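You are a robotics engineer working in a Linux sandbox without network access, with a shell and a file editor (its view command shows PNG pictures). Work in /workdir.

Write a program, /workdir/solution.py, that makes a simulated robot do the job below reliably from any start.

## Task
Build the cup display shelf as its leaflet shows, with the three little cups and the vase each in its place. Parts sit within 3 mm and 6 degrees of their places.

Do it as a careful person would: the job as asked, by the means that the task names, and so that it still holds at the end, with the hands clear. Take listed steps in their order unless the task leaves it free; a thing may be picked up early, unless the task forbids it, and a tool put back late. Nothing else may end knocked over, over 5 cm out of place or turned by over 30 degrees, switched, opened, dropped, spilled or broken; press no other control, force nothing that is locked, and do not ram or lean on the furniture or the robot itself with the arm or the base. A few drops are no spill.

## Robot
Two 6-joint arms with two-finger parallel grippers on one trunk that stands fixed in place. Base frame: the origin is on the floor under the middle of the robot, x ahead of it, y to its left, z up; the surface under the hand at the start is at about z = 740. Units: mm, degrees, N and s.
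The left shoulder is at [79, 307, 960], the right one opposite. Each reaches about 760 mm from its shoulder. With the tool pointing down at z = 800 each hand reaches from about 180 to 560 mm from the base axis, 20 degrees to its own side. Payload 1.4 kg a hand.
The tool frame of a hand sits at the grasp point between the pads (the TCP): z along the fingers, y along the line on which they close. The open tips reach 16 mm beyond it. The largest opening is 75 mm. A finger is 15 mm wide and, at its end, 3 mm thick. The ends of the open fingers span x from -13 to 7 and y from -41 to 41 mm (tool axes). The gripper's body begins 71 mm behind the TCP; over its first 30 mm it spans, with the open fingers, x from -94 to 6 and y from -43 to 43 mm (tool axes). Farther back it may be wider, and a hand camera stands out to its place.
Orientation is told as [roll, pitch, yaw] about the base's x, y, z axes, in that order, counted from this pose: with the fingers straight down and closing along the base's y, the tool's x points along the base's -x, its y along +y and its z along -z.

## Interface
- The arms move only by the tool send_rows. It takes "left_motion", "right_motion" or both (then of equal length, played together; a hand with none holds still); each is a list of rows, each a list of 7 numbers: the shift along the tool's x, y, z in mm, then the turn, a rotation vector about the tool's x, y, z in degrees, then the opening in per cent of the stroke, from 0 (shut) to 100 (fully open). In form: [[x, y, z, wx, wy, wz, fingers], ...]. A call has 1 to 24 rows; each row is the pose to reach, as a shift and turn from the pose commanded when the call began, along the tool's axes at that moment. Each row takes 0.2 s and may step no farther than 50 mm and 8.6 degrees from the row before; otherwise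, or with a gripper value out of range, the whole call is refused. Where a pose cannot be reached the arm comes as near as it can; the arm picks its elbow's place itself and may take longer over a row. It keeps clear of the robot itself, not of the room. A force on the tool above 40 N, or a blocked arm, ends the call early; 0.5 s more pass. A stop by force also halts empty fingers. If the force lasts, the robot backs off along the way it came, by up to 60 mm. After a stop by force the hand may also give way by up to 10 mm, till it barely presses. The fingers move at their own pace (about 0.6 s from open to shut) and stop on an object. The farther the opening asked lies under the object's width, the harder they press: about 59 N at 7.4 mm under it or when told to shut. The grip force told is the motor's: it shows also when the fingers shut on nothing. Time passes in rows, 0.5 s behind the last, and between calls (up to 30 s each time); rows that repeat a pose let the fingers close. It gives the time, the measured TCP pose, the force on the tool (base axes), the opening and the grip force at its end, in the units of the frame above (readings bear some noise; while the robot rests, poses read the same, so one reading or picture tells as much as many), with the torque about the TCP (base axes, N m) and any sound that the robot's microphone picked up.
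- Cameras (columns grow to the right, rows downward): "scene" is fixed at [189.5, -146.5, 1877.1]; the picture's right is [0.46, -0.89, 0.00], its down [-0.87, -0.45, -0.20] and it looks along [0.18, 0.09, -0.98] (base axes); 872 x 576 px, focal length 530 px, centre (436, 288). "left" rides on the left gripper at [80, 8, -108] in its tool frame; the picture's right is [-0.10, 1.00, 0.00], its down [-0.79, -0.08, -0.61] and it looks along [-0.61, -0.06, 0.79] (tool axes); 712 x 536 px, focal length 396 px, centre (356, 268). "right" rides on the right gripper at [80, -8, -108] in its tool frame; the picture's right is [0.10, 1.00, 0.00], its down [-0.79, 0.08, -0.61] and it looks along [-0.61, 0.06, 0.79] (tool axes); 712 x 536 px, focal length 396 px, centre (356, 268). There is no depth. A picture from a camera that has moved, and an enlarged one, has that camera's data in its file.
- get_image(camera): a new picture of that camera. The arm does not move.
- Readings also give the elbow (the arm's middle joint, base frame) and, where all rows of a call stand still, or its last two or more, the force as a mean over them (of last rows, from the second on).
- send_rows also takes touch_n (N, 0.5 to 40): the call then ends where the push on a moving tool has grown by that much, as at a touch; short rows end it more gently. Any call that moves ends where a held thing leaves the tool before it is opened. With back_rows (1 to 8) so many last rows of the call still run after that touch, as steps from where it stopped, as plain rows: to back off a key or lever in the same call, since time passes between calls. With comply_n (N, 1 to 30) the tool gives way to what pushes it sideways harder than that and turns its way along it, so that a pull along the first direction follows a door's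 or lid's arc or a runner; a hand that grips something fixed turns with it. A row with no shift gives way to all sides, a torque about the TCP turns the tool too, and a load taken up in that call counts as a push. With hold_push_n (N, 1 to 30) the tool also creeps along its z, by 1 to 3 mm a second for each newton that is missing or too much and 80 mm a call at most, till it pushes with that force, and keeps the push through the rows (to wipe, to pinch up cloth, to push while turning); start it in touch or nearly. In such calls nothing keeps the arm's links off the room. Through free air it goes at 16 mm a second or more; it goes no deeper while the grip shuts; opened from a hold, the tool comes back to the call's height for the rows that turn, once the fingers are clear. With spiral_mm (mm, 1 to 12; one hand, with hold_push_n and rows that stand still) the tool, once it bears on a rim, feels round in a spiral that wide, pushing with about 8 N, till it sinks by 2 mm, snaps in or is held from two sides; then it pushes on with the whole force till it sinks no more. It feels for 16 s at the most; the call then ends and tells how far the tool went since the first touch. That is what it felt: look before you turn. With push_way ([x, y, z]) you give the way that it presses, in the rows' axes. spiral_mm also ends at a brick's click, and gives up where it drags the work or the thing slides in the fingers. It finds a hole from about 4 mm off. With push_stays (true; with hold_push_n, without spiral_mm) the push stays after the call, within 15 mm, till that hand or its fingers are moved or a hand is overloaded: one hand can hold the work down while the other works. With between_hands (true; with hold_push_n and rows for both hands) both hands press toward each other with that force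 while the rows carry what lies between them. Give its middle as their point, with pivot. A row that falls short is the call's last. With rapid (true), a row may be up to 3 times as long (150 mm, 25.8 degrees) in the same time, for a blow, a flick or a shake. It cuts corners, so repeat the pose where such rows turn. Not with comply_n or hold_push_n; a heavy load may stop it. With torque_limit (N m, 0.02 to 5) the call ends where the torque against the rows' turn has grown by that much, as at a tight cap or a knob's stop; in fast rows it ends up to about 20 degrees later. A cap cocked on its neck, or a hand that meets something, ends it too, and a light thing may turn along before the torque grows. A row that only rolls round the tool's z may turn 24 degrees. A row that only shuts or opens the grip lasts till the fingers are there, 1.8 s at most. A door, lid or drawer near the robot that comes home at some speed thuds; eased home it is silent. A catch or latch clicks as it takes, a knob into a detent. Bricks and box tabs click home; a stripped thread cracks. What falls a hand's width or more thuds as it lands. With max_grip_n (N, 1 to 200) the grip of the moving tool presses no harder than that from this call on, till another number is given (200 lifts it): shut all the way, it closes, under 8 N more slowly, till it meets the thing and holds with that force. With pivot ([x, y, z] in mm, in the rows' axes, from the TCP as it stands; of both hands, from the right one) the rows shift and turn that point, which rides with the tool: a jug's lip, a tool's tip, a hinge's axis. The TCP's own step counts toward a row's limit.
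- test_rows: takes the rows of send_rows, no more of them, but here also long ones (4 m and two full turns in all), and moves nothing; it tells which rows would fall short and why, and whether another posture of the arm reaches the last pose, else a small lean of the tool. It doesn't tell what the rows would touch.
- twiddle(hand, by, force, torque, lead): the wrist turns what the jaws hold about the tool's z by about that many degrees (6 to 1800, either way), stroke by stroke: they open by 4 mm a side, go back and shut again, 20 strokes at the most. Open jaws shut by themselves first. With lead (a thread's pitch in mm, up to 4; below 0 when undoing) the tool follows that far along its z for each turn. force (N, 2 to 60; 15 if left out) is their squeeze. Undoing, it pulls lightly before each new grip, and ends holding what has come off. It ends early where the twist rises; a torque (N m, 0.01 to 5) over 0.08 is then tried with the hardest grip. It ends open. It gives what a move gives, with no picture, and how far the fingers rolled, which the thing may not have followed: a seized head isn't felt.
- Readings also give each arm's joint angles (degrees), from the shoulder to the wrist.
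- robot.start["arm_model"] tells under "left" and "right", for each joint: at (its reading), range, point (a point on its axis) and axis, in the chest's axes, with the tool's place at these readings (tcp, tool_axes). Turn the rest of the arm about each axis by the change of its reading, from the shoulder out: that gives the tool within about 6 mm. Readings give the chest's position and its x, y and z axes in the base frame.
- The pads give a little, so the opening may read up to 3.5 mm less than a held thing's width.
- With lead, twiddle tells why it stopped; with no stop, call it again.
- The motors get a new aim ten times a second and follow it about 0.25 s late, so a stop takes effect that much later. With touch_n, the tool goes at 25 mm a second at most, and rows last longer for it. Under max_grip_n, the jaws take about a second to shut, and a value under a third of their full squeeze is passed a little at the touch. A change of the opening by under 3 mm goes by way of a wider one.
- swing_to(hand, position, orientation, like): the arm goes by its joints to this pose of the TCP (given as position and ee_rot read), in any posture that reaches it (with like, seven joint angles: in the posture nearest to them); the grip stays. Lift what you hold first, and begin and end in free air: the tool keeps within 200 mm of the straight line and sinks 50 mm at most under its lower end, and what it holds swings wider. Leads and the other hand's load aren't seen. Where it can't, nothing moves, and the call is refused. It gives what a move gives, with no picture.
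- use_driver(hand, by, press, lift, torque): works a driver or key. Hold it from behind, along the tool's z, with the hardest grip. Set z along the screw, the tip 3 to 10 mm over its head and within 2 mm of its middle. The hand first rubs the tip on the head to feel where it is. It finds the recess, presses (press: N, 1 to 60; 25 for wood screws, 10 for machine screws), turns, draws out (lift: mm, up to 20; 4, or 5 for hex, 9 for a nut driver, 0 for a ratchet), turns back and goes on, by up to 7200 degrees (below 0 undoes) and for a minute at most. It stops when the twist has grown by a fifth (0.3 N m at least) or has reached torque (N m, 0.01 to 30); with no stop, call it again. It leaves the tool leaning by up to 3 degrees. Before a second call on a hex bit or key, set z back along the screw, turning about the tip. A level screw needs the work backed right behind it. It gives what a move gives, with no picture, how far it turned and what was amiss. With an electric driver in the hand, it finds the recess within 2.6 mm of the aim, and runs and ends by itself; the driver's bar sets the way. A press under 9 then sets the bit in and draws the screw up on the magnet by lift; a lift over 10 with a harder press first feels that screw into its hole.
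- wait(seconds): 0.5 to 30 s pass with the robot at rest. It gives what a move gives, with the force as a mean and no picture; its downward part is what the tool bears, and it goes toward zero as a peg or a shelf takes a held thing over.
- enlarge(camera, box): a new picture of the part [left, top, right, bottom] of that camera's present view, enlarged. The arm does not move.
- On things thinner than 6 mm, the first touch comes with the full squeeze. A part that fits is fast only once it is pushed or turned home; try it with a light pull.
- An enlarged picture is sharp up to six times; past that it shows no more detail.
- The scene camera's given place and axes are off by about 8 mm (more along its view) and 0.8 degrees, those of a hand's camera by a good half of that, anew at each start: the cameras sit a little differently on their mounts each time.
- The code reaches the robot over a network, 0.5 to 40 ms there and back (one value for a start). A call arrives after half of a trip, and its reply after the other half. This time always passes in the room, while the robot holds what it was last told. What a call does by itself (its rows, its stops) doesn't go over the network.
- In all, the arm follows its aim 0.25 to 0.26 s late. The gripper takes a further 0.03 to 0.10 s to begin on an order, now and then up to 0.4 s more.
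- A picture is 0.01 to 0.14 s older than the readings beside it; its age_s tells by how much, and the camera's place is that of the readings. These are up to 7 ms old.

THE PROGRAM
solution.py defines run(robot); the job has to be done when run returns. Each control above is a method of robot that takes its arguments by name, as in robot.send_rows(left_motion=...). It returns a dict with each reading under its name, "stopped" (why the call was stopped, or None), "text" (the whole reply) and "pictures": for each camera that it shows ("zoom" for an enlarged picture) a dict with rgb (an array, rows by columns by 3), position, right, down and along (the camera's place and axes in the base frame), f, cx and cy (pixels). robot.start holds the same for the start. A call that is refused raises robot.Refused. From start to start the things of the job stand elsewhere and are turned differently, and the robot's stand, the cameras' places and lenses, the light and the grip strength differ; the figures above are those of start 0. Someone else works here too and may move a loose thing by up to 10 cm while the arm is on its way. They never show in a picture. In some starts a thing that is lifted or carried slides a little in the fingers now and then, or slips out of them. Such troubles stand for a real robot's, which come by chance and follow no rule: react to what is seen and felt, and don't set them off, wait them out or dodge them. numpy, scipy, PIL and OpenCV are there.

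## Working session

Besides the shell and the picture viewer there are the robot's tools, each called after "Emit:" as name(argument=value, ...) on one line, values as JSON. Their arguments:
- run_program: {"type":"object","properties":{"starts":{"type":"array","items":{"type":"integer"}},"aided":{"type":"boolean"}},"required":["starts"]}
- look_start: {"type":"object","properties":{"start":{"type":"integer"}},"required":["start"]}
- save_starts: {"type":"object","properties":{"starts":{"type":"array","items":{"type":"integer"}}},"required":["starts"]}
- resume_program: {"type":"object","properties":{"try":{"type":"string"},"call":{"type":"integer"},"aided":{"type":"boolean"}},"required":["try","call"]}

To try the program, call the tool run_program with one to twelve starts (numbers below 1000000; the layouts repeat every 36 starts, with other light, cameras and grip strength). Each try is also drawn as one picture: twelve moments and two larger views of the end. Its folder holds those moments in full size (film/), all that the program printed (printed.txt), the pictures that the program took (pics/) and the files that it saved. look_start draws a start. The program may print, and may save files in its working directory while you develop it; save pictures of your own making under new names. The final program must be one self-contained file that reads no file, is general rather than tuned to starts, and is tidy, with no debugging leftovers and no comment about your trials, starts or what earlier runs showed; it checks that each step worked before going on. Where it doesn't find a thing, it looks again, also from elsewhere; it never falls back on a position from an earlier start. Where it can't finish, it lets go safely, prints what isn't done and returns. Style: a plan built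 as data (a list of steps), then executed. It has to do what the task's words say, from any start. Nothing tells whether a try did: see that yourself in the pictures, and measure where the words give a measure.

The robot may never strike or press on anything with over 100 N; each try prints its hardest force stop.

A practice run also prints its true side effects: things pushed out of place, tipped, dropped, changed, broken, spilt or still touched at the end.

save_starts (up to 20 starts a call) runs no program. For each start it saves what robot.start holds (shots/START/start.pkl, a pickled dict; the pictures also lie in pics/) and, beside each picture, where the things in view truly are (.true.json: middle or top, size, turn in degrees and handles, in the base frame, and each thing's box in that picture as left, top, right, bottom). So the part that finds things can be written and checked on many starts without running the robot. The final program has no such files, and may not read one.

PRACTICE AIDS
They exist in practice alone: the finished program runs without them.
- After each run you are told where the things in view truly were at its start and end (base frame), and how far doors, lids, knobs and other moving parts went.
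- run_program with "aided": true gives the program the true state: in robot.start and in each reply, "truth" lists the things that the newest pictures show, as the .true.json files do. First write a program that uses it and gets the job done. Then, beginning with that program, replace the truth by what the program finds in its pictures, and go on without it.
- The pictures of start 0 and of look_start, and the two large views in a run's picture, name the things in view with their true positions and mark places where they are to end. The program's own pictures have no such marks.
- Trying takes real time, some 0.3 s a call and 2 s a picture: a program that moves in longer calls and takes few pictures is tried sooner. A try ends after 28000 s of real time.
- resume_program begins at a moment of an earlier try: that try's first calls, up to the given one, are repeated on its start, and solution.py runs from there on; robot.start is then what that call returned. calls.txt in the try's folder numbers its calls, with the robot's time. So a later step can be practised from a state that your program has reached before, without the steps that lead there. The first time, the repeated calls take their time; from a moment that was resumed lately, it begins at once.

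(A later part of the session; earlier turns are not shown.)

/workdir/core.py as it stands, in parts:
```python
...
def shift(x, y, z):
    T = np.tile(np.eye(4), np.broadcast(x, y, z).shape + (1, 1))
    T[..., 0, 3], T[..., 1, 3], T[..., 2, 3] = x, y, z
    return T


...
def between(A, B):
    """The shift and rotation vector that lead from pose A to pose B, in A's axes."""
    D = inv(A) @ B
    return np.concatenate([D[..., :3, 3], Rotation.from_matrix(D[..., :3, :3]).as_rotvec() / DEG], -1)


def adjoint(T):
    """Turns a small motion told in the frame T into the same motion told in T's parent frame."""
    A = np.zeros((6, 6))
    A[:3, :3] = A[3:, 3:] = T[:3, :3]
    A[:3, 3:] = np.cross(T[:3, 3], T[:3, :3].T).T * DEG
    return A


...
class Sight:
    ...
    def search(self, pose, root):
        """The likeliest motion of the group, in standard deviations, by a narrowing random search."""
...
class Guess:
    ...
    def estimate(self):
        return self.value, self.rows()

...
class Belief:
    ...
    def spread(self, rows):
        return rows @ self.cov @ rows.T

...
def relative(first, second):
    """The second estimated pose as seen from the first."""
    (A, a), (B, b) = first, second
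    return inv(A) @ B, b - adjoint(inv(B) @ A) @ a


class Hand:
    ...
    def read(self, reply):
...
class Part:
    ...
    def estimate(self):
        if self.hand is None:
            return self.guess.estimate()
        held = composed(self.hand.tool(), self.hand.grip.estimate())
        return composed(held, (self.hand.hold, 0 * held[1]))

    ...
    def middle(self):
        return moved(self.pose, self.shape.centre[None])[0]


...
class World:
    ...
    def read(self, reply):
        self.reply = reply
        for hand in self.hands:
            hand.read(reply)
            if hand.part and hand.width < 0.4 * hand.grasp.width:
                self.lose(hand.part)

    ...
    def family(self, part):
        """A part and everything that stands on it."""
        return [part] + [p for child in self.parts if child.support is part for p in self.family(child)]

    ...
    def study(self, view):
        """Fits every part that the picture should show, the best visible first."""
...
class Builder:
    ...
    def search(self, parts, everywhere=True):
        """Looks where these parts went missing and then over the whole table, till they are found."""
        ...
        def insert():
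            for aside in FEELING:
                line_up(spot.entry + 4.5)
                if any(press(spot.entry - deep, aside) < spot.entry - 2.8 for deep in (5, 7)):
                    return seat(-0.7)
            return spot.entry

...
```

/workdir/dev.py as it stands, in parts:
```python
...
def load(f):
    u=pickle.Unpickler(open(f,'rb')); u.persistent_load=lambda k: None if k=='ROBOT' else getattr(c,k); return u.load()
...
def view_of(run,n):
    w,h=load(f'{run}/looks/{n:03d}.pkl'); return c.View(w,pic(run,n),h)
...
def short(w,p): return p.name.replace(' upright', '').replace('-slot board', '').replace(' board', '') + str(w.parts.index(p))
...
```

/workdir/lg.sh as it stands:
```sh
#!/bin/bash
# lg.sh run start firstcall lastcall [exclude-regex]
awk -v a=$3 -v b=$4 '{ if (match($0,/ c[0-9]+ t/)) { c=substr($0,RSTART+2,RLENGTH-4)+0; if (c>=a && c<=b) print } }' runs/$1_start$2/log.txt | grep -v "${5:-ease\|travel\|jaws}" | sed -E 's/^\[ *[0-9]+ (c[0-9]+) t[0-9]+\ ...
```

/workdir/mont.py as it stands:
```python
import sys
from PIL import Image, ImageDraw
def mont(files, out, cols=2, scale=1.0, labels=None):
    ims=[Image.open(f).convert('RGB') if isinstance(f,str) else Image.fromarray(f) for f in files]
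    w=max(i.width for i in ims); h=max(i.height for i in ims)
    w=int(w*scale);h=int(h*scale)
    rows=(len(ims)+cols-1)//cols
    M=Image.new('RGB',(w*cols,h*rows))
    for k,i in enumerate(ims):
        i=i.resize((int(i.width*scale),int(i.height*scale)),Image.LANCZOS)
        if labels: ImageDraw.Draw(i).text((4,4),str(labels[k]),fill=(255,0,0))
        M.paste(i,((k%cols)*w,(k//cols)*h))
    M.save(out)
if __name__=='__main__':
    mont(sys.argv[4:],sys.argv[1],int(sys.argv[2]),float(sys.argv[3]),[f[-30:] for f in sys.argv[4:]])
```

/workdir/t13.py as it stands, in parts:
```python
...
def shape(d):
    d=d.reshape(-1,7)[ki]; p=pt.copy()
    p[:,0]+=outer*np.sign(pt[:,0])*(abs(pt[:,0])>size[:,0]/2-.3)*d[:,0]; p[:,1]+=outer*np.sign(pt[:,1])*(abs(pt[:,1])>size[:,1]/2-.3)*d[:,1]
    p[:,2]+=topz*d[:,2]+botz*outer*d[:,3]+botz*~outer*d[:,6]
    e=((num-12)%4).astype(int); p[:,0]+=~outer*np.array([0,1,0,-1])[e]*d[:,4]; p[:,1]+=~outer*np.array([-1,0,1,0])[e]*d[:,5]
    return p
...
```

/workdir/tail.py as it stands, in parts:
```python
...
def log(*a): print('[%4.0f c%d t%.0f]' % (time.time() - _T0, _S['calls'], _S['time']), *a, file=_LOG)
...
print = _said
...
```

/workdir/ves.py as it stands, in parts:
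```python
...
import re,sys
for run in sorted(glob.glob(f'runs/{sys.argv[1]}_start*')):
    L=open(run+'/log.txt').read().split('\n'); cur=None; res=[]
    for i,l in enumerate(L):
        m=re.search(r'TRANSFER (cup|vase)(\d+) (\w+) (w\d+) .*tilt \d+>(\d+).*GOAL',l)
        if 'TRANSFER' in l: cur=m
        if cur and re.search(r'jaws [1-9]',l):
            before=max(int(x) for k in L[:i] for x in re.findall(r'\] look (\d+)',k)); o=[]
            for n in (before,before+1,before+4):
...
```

View /tmp/m.png

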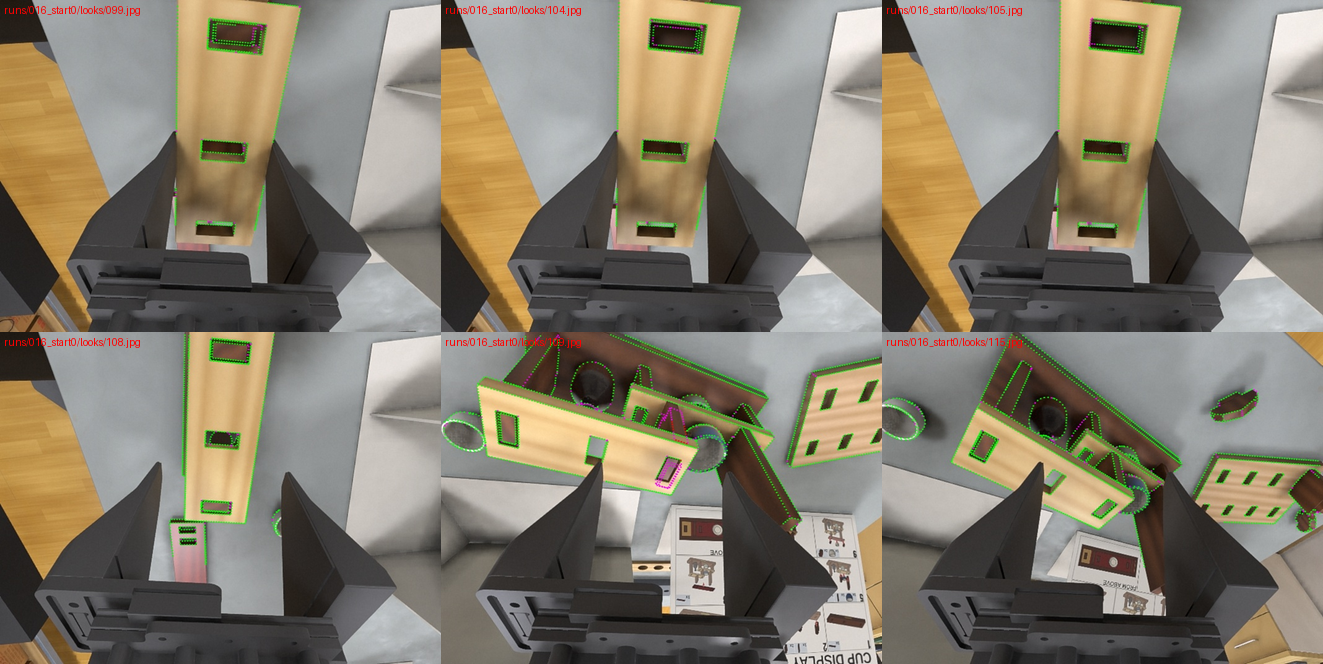

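```bash
cd /workdir && export OMP_NUM_THREADS=1 && cat > uns.py <<'E'
from dev import *
from core import *
import re,sys
for n in (99,100,101):
    v=view_of('runs/016_start0',n); w=v.world; d0=v.hand.drift.value.copy(); w.study(v); print(n,[(short(w,p),round(p.last_fit.match,2),p.last_fit.count) for p in w.parts if p.last_fit],d0,v.hand.drift.value)
rows_=[]
for run in sorted(glob.glob(f'runs/{sys.argv[1]}_start*')):
    L=open(run+'/log.txt').read().split('\n'); cur=None; last=None; o=[]
    for i,l in enumerate(L):
        m=re.search(r'\] look (\d+)',l)
        if m: last=int(m.group(1))
        if 'TRANSFER' in l: cur=re.search(r'TRANSFER (\w+) .*GOAL',l); st=0
        if cur:
            if st==0 and 'jaws 0' in l: st=1
            if st==1 and 'travel' in l: st=2
            if st==2 and 'free' in l:
                v=view_of(run,last); w=v.world; w.study(v); p=v.hand.part
                T,rows=relative(w.plinth.estimate(),p.estimate()); s=0
                for f in p.shape.feet:
                    J=(T[:3,:3]@adjoint(shift(*-f))[:3]@rows)[:2]; s=max(s,np.sqrt(np.linalg.eigvalsh(w.belief.spread(J))[-1]))
                cnt=sum(q.last_fit.count for q in w.family(w.plinth) if q.last_fit and q.last_fit.good)
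                presses=0
                for k in L[i:]:
                    if 'jaws' in k or 'SAID' in k: break
                    presses+='free' in k
                o.append('%s:%.2f/%d%s'%(re.sub(r'\d','',cur.group(1))[:3],s,cnt,'*%d'%presses if presses>3 and p.shape.profile is None else '')); cur=None
    print(run[-2:],*o)
E
python uns.py 016
```

```text
99 [('three3', np.float64(0.95), 394), ('short10', np.float64(0.88), 76)] [ 0. -0.  0. -0.  0. -0.] [ 0.04  0.04 -0.04 -0.08 -0.01  0.  ]
100 [('three3', np.float64(0.93), 394), ('short10', np.float64(0.87), 55)] [ 0.03  0.03 -0.03 -0.06 -0.01  0.  ] [ 0.11  0.99  0.02 -0.55 -0.32 -0.24]
101 [('three3', np.float64(0.94), 394), ('short10', np.float64(0.71), 83)] [ 0.1   0.94  0.02 -0.53 -0.3  -0.23] [ 0.1   0.67 -0.   -0.36 -0.16 -0.1 ]
t0 sho:0.45/348*5 sho:0.31/259 tal:0.92/292 cup:0.28/852 vas:0.21/843 fou:0.21/160 cup:0.28/1115 tal:0.43/460 sho:0.32/827*4 thr:0.69/75*8 thr:2.15/0 sho:0.29/940*4 top:0.74/25 cup:0.29/1015 cre:0.63/782 cre:0.43/1179
t1 sho:0.30/274 sho:0.19/215*4 tal:0.20/48 cup:0.20/829 vas:0.19/722 fou:0.16/105 cup:0.23/1073 tal:0.22/775*11 sho:0.50/568 thr:1.21/0 sho:0.26/304*14 sho:0.44/101 top:0.56/47 cup:0.26/866 cre:0.49/1222 cre:0.49/1109*4
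11 sho:0.22/54 sho:0.24/206 tal:0.17/165 cup:0.23/887 vas:0.22/847 fou:0.22/982 cup:0.24/822 tal:0.61/235 sho:0.22/418 thr:0.33/479 sho:0.26/1226 top:2.31/0 cup:0.26/1353 cre:0.44/1214 cre:0.68/1019
t2 sho:0.29/251 sho:0.32/368 tal:0.23/68 cup:0.27/800 vas:0.70/877 fou:0.35/22 cup:0.21/1009 tal:0.98/340 sho:0.31/1211 thr:0.69/0 sho:0.29/988 top:0.89/0 cup:0.26/1190 cre:0.67/775*5
t4 sho:0.26/365 sho:0.29/504 tal:1.46/216*12 cup:0.24/606 vas:0.29/547 fou:0.27/598*4 cup:0.29/860 cup:0.25/1280 tal:0.17/431 sho:0.29/1558*4 thr:1.00/0 sho:0.38/249 top:0.79/33 cup:0.28/1009 cre:0.65/1008 cre:0.42/1266
t5 sho:0.19/44 sho:0.37/494 tal:0.20/331 cup:0.24/818 vas:0.49/427 fou:0.33/738*4 cup:0.24/1120 tal:0.49/242 sho:0.22/451 thr:0.34/1007 sho:0.25/1291 top:0.56/535*5 cup:0.29/1364 cre:0.79/932 cre:0.61/991
t7 sho:0.29/252 sho:0.28/469 tal:0.85/301 cup:0.29/649 vas:0.26/450 fou:0.27/0 cup:0.24/924 tal:0.21/594 sho:0.26/1549 thr:0.20/67*4 sho:0.43/637 top:0.37/52 cup:0.27/1126 cre:0.98/939*8 cre:0.46/1191
t8 sho:0.29/375 sho:0.30/544 tal:1.22/159 cup:0.24/833 vas:0.24/905 fou:0.34/544 cup:0.24/993 tal:0.21/876 sho:0.29/1538 thr:0.19/78 sho:0.48/858 top:0.54/0 cup:0.80/332 cre:0.68/1097 cre:0.42/1335
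```

```bash
cd /workdir && grep -n "===== tall left\|===== top upright" runs/016_start1/log.txt | cut -c1-70; c=$(grep "===== top upright" runs/016_start1/log.txt | head -1 | sed -E 's/.*call //'); ./lg.sh 016 1 $c $((c+70)) "ease\|travel" | cut -c1-150 | sed -n '2p;10,46p'
```

```text
282:[1160 c327 t747] ===== tall left upright snapshot at call 327
374:[1395 c426 t944] ===== top upright snapshot at call 426
429:[1554 c494 t1059] ===== top upright snapshot at call 494
441:[1587 c504 t1082] ===== top upright snapshot at call 504
c426 ===== top upright
c438 slide l x1 free way 29 err [ 1.3 0.2 -0. ] 0.3deg w55.1
c439 look 112 left 3 good short9(0.83 n199 d0.9)
c442 look 113 left 6 good short9(0.93 n200 d1.4)
c443 slide l x1 way 28 err [-0.8 0.2 -1.1] 0.1deg w55.1
c448 look 114 left 5 good short9(0.88 n198 d0.4)
c453 look 115 left 5 good short9(0.87 n198 d0.7)
c458 look 116 left 5 good short9(0.89 n198 d0.1)
c459 slide l x1 free way 10 err [-1.5 0.6 4.1] 0.3deg w55.1
c460 slide l x1 free way 6 err [-1.5 0.6 6.1] 0.1deg w55.1
c461 slide l x1 way 6 err [-0.1 -0.8 0.1] 0.2deg w55.1
c466 look 117 left 5 good short9(0.90 n198 d0.7)
c467 slide l x1 free way 10 err [-1. 0.7 4.3] 0.2deg w55.1
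c468 slide l x1 free way 6 err [-1. 0.5 6.1] 0.2deg w55.1
c469 slide l x1 way 6 err [ 0.1 -0.3 1.1] 0.2deg w55.1
c470 look 118 left 5 good short9(0.91 n198 d0.3)
c471 slide l x1 free way 10 err [-1.5 1.6 4.1] 0.2deg w55.1
c472 slide l x1 free way 6 err [-1.2 1. 6. ] 0.1deg w55.1
c473 slide l x1 way 6 err [ 0.4 -0.7 0.8] 0.1deg w55.1
c477 look 119 left 5 good short9(0.88 n198 d0.6)
c482 look 120 left 4 good !short8(0.50 n113 d0.1) short9(0.85 n198 d0.6)
c483 slide l x1 free way 10 err [-1. 0.9 4.4] 0.1deg w55.1
c484 slide l x1 free way 7 err [-1.3 -1. 6.2] 0.4deg w55.1
c485 slide l x1 way 5 err [-0.2 0.3 0.3] 0.2deg w55.1
c486 look 121 left 5 good short9(0.91 n198 d0.2)
c487 slide l x1 free way 10 err [-1.2 0.7 4. ] 0.3deg w55.1
c488 slide l x1 free way 6 err [-1.2 0.5 5.8] 0.2deg w55.1
c489 slide l x1 way 6 err [ 0.3 -0. 0.1] 0.3deg w55.1
c490 look 122 left 4 good !short8(0.54 n112 d0.3) short9(0.91 n198 d0.4)
c491 slide l x1 free way 10 err [-0.6 0.5 4.4] 0.3deg w55.1
c492 slide l x1 free way 6 err [-0.3 0.5 6. ] 0.3deg w55.1
c493 slide l x1 free way 13 err [-0. 0.5 -0.9] 0.2deg w55.1
c494 slide l x1 free way 19 err [0.2 0.2 0.6] 0.2deg w55.1
c494 SAID top upright: it does not go home
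c494 ===== top upright
c494 TRANSFER short9 left w56 depth 45 tilt 21>21 [324. -93. 938.] -> [335. 194. 756.] station q [-55. 38. -36. -19. -13. -38.] [-18. 17. 42. -66. -18
```

```bash
cd /workdir && export OMP_NUM_THREADS=1 && python mont.py /tmp/m.png 2 0.9 runs/016_start1/looks/{113,116}.jpg; cat > /tmp/x.py <<'E'
import sys; sys.path.insert(0,'/workdir')
from dev import *
from core import *
for n in (104,106,108,110,113,116,121,124,128,130,132,134,140,160):
    w,h=load(f'/workdir/runs/016_start1/looks/{n+1:03d}.pkl'); P=w.plinth.pose
    print(n,*[short(w,p)+str(between(P,p.pose)[[0,1,2]].round(1)) for p in w.parts if p.middle[2]>840])
E
python /tmp/x.py; ./lg.sh 016 1 504 545 "ease\|travel" | cut -c1-150 | tail -n +2 | grep -v "slide.*x1 way" | head -24
```

```text
104 tall7[-89.    0.3  89.1] short8[-4.2  0.4 89.3] cup16[-46.1   0.5  89.1]
106 three3[ 56.5   0.4 184.2] tall7[-89.    0.3  89.1] short8[-4.2  0.4 89.3] cup16[-46.1   0.5  89.1]
108 three3[ 55.3   0.2 144.1] tall7[-89.    0.3  89.1] short8[-4.2  0.4 89.3] cup16[-46.1   0.5  89.1]
110 three3[ 55.1   0.3 144.1] tall7[-89.1   0.2  89.1] short8[-4.2  0.4 89.2] cup16[-46.2   0.6  89.2]
113 three3[ 55.1   0.3 144.1] tall7[-89.1   0.3  89.1] short8[-4.3  0.4 89.2] short9[ 54.9  -0.9 171.3] cup16[-46.2   0.7  89.2]
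116 three3[ 55.1   0.3 144.1] tall7[-89.1   0.3  89.1] short8[-4.2  0.5 89.2] short9[ 56.    0.  171.8] cup16[-46.2   0.7  89.2]
121 three3[ 55.2   0.3 144.1] tall7[-89.1   0.2  89.1] short8[-4.2  0.6 89.3] short9[ 55.    0.8 171.7] cup16[-46.2   0.7  89.2]
124 three3[ 55.2   0.3 144.1] tall7[-89.1   0.2  89.1] short8[-4.2  0.6 89.3] cup16[-46.2   0.7  89.2]
128 three3[ 55.4   0.5 144.1] tall7[-88.    0.7  89.2] short8[-4.1  0.9 89.3] short9[ 55.5   0.3 197.9] cup16[-46.1   0.8  89.2]
130 three3[ 55.8   0.7 144.2] tall7[-88.1   0.7  89.2] short8[-4.   0.9 89.3] short9[ 55.7   0.7 156.2] cup16[-46.1   0.8  89.2]
132 three3[ 55.6   0.6 144.2] tall7[-88.1   0.7  89.2] short8[-4.1  0.9 89.3] short9[ 56.    0.5 156.2] cup16[-46.1   0.8  89.2]
134 three3[ 55.6   0.6 144.2] top4[-16.8   2.  250.3] tall7[-88.1   0.7  89.2] short8[-4.1  0.9 89.3] short9[ 56.    0.5 156.2] cup16[-46.1   0.8  89.2]
140 three3[ 55.5   0.5 144.2] top4[-16.2   0.7 211.2] tall7[-88.3   0.7  89.3] short8[-4.1  0.8 89.3] short9[ 56.    0.5 156.2] cup14[-14.9   1.7 264.3] cup16[-46.1   0.8  89.2]
160 three3[ 55.8   0.3 144.1] top4[-16.4   0.6 210.8] tall7[-89.3   0.6  89.6] short8[-3.8  1.1 89.2] short9[ 56.1   1.  156.4] crest12[-112.4   -0.1  222.9] crest13[ 79.2   1.2 223.1] cup14[-15.5   0.5 223.2] cup16[-45.9   0.8  89.2]
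c504 ===== top upright
c504 TRANSFER short9 left w56 depth 40 tilt 30>30 [336. 194. 756.] -> [325. -93. 896.] GOAL q [-15. 14. 43. -67. -28. -67.] [-53. 33. -19. -37. -20. -
c506 look 126 left 11 good short9(0.86 n150 d0.2)
c508 look 127 left 8 good short9(0.86 n175 d0.0)
c509 slide l x1 free way 40 err [-0.3 -0.1 0.2] 0.2deg w75.0
c510 jaws 0 w55.0 N 52.1
c511 slide l x1 free way 13 err [ 2. -0.3 1.1] 0.3deg w55.0
c512 slide l x1 free way 28 err [ 1.4 -0. 1.2] 0.2deg w55.0
c513 look 128 left 6 good short9(0.90 n237 d0.6)
c516 look 129 left 4 good short9(0.87 n237 d0.6)
c522 look 130 left 4 good short9(0.77 n235 d0.4)
c523 slide l x1 free way 9 err [-0.2 0.5 -1.4] 0.1deg w55.0
c524 slide l x1 free way 5 err [-0.2 -0.1 0.4] 0.1deg w55.0
c525 jaws 75 w74.9 N 0.1
c526 slide l x1 free way 75 err [-0.1 -1.4 3.2] 0.5deg w74.9
c527 look 131 left 5 good short9(0.92 n153 d0.3)
c527 ===== top board
c527 TRANSFER top4 right w56 depth 15 tilt 10>10 [ 347. -451. 740.] -> [330. -22. 951.] GOAL q [-29. 27. 34. -66. 11. 82.] [ 48. 22. -11. -22. 8. 34.]
c532 look 132 right 2 good top4(0.99 n295 d0.0)
c534 look 133 right 1 good top4(0.99 n295 d0.0)
c536 slide r x1 free way 14 err [ 1. -0.1 1.2] 0.2deg w75.0
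c537 jaws 0 w55.2 N 51.5
c538 slide r x1 free way 13 err [-0.9 0.6 -1. ] 0.2deg w55.2
c539 slide r x1 free way 30 err [-0.8 0.3 -1. ] 0.4deg w55.2
```

View /tmp/m.png

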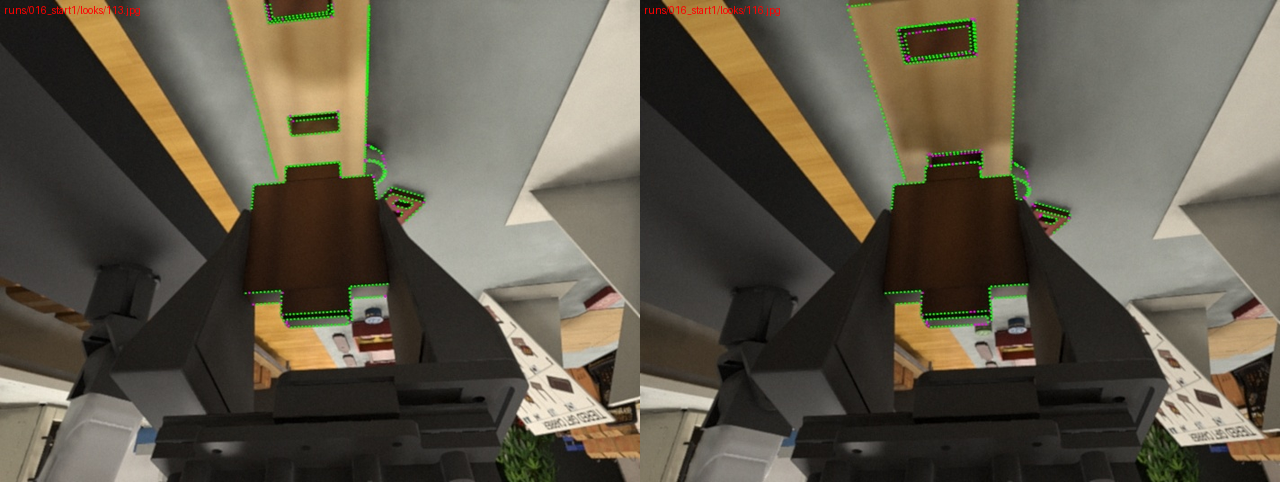

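```bash
cd /workdir && ./lg.sh 016 5 205 246 "travel" | cut -c1-165 | head -32; echo; ./lg.sh 016 7 20 40 | cut -c1-200 | head -9;  ./lg.sh 016 7 234 242 | cut -c1-200 | tail -5; ./lg.sh 016 8 324 332 | cut -c1-200 | tail -5; grep -h "crest" runs/016_start2/log.txt | grep "+crest\|LOST" | cut -c1-200 | head -5
```

```text
c205 jaws 42 w42.3 N 0.0
c206 slide r x1 free way 65 err [1.9 0.1 1.1] 0.3deg w42.3
c207 look 55 right 9 good vase5(0.85 n96 d1.1)
c207 ===== four-slot board
c207 TRANSFER four2 left w34 depth 20 tilt 30>30 [633. 62. 740.] -> [475. 0. 817.] GOAL q [-19. 70. -44. -60. 10. 20.] [-39. 38. -4. -51. 29. 70.]
c212 look 56 left 3 good four2(0.98 n482 d0.0)
c213 slide l x1 way 35 err [0.1 0.5 0.6] 0.3deg w42.1
c214 look 57 left 1 good four2(0.98 n481 d0.1)
c214 ease l x0 way 1 err [-0.3 -0.4 0.5] 0.4deg F None w42.1
c215 slide l x1 free way 21 err [ 4.9 -2.1 8.6] 1.1deg w42.1
c216 jaws 42.1 w42.1 N 0.1
c217 slide l x1 free way 55 err [-3.6 2.2 -1.8] 0.8deg w42.1
c217 SAID four-slot board: the fingers do not get round it
c217 ===== four-slot board
c217 TRANSFER four2 left w34 depth 20 tilt 30>30 [633. 62. 740.] -> [475. 0. 817.] GOAL q [-19. 70. -44. -60. 10. 20.] [-39. 38. -4. -51. 29. 70.]
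c219 look 58 left 2 good four2(0.98 n496 d0.3)
c220 slide l x1 way 36 err [-1.4 -0.4 -5.8] 0.6deg w42.1
c221 look 59 left 1 good four2(0.98 n468 d0.4)
c222 slide l x1 way 7 err [-2.3 -0.7 -4.5] 0.5deg w42.1
c226 ease l x5 way 7 err [-1.7 -0.7 -4.1] 0.5deg w42.1
c227 slide l x1 free way 18 err [ 4.9 -1.9 9.8] 1.1deg w42.1
c228 jaws 42.1 w42.1 N 0.0
c229 slide l x1 free way 55 err [-1.8 1.8 -0.9] 0.6deg w42.1
c229 SAID four-slot board: the fingers do not get round it
c229 ===== four-slot board
c229 TRANSFER four2 left w34 depth 20 tilt 40>40 [634. 62. 740.] -> [475. 0. 817.] GOAL q [-20. 61. -21. -83. 14. 19.] [-43. 37. 2. -57. 39. 71.]
c231 look 60 left 3 good four2(0.98 n459 d0.6)
c232 slide l x1 way 35 err [-0.9 -0.8 -0.4] 0.1deg w42.1
c233 look 61 left 1 good four2(0.99 n439 d0.0)
c233 ease l x0 way 1 err [-0.4 0.6 -0.5] 0.1deg F None w42.1
c234 slide l x1 free way 20 err [1.4 0.2 2.2] 0.4deg w42.1
c237 ease l x3 free way 3 err [ 0.6 -0.7 1.6] 0.3deg w42.1

c20 look 6 right 6 good !short9(0.36 n11 d1.6) cup14(0.71 n79 d8.4) cup15(0.77 n86 d6.4)
c22 look 7 right 6 good !four2(0.00 n132 d1.8) three3(0.88 n270 d3.1) top4(0.70 n117 d4.3) vase5(0.81 n75 d13.5) !cup14(0.39 n31 d5.2) cup15(0.87 n78 d5.0) cup16(0.92 n84 d4.2)
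c24 look 8 right 9 good LOST:cup15[ 563 -452 740]
c26 look 9 right 13 good
c29 look 10 right 4 good !four2(0.00 n54 d1.1) +cup15[ 564 -452 740]
c29 ===== think
c29 TRANSFER four2 right w9 depth 20 tilt 25>25 [589. -22. 740.] -> [ 482. -400. 740.] station q [ 22. 66. -36. -52. -9. -22.] [-25. 45. 9. -75. 12. 22.]
c31 look 11 right 3 good four2(0.96 n387 d62.4)
c31 SAID four-slot board: it does not lie as it did
c238 look 61 right 9 good vase5(0.75 n118 d0.4)
c238 ===== four-slot board
c238 TRANSFER four2 right w56 depth 15 tilt 0>0 [ 485. -403. 740.] -> [404. -35. 817.] GOAL q [-19. 54. -13. -40. 2. -71.] [ 42. 47. -19. -27. 1. 52.]
c241 look 62 right 2 good four2(0.93 n416 d7.9)
c241 SAID four-slot board: it does not lie as it did
c326 TRANSFER three3 right w56 depth 15 tilt 10>10 [ 326. -354. 740.] -> [ 476. -103. 884.] GOAL q [ -8. 38. 21. -52. -1. 11.] [ 17. 39. -18. -26. 10. -103.]
c331 look 86 right 5 good three3(0.98 n333 d63.2)
c331 SAID three-slot board: it does not lie as it did
c331 ===== three-slot board
c331 TRANSFER three3 right w56 depth 15 tilt 10>10 [ 387. -339. 740.] -> [ 476. -103. 884.] GOAL q [ -5. 47. 2. -42. -1. 8.] [ 17. 39. -18. -26. 10. -103.]
[  53 c12 t33] look 4 left 9 good +four2[643   5 740] three3(0.97 n187 d17.9) +crest12[375 152 751]
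```

```bash
cd /workdir && wc -l src/*.py && ls && cat uns.py && cat dev.json
```

```text
   149 src/a_geom.py
   283 src/b_shapes.py
   241 src/c_vision.py
    78 src/d_belief.py
   521 src/e_world.py
   350 src/f_plan.py
   116 src/g_arm.py
   425 src/h_job.py
  2163 total
__pycache__
b2.py
b3.py
b4.py
b5.py
b6.py
bench.py
build.py
cal1.pkl
cal1.py
cal2.py
cal3.py
core.py
d1.py
dev.json
dev.py
ed.py
exp1.py
exp2.py
exp3.py
exp4.py
j1.py
j2.py
j3.py
j4.py
j5.py
j6.py
j7.py
kin.py
lg.sh
m.png
meas.py
mont.py
nul.pkl
nul.py
nul2.py
pics
rp.py
runs
shots
solution.py
src
src_bak1
src_bak2
src_bak3
start0
t1.py
t10.py
t11.py
t12.py
t13.py
t14.py
t15.py
t16.py
t17.py
t18.py
t19.py
t2.py
t3.py
t4.py
t5.py
t6.py
t7.py
t8.py
tail.py
tmp
uns.py
v.py
ves.py
from dev import *
from core import *
import re,sys
for n in (99,100,101):
    v=view_of('runs/016_start0',n); w=v.world; d0=v.hand.drift.value.copy(); w.study(v); print(n,[(short(w,p),round(p.last_fit.match,2),p.last_fit.count) for p in w.parts if p.last_fit],d0,v.hand.drift.value)
rows_=[]
for run in sorted(glob.glob(f'runs/{sys.argv[1]}_start*')):
    L=open(run+'/log.txt').read().split('\n'); cur=None; last=None; o=[]
    for i,l in enumerate(L):
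        m=re.search(r'\] look (\d+)',l)
        if m: last=int(m.group(1))
        if 'TRANSFER' in l: cur=re.search(r'TRANSFER (\w+) .*GOAL',l); st=0
        if cur:
            if st==0 and 'jaws 0' in l: st=1
            if st==1 and 'travel' in l: st=2
            if st==2 and 'free' in l:
                v=view_of(run,last); w=v.world; w.study(v); p=v.hand.part
                T,rows=relative(w.plinth.estimate(),p.estimate()); s=0
                for f in p.shape.feet:
                    J=(T[:3,:3]@adjoint(shift(*-f))[:3]@rows)[:2]; s=max(s,np.sqrt(np.linalg.eigvalsh(w.belief.spread(J))[-1]))
                cnt=sum(q.last_fit.count for q in w.family(w.plinth) if q.last_fit and q.last_fit.good)
                presses=0
                for k in L[i:]:
                    if 'jaws' in k or 'SAID' in k: break
                    presses+='free' in k
                o.append('%s:%.2f/%d%s'%(re.sub(r'\d','',cur.group(1))[:3],s,cnt,'*%d'%presses if presses>3 and p.shape.profile is None else '')); cur=None
    print(run[-2:],*o)
{}
```

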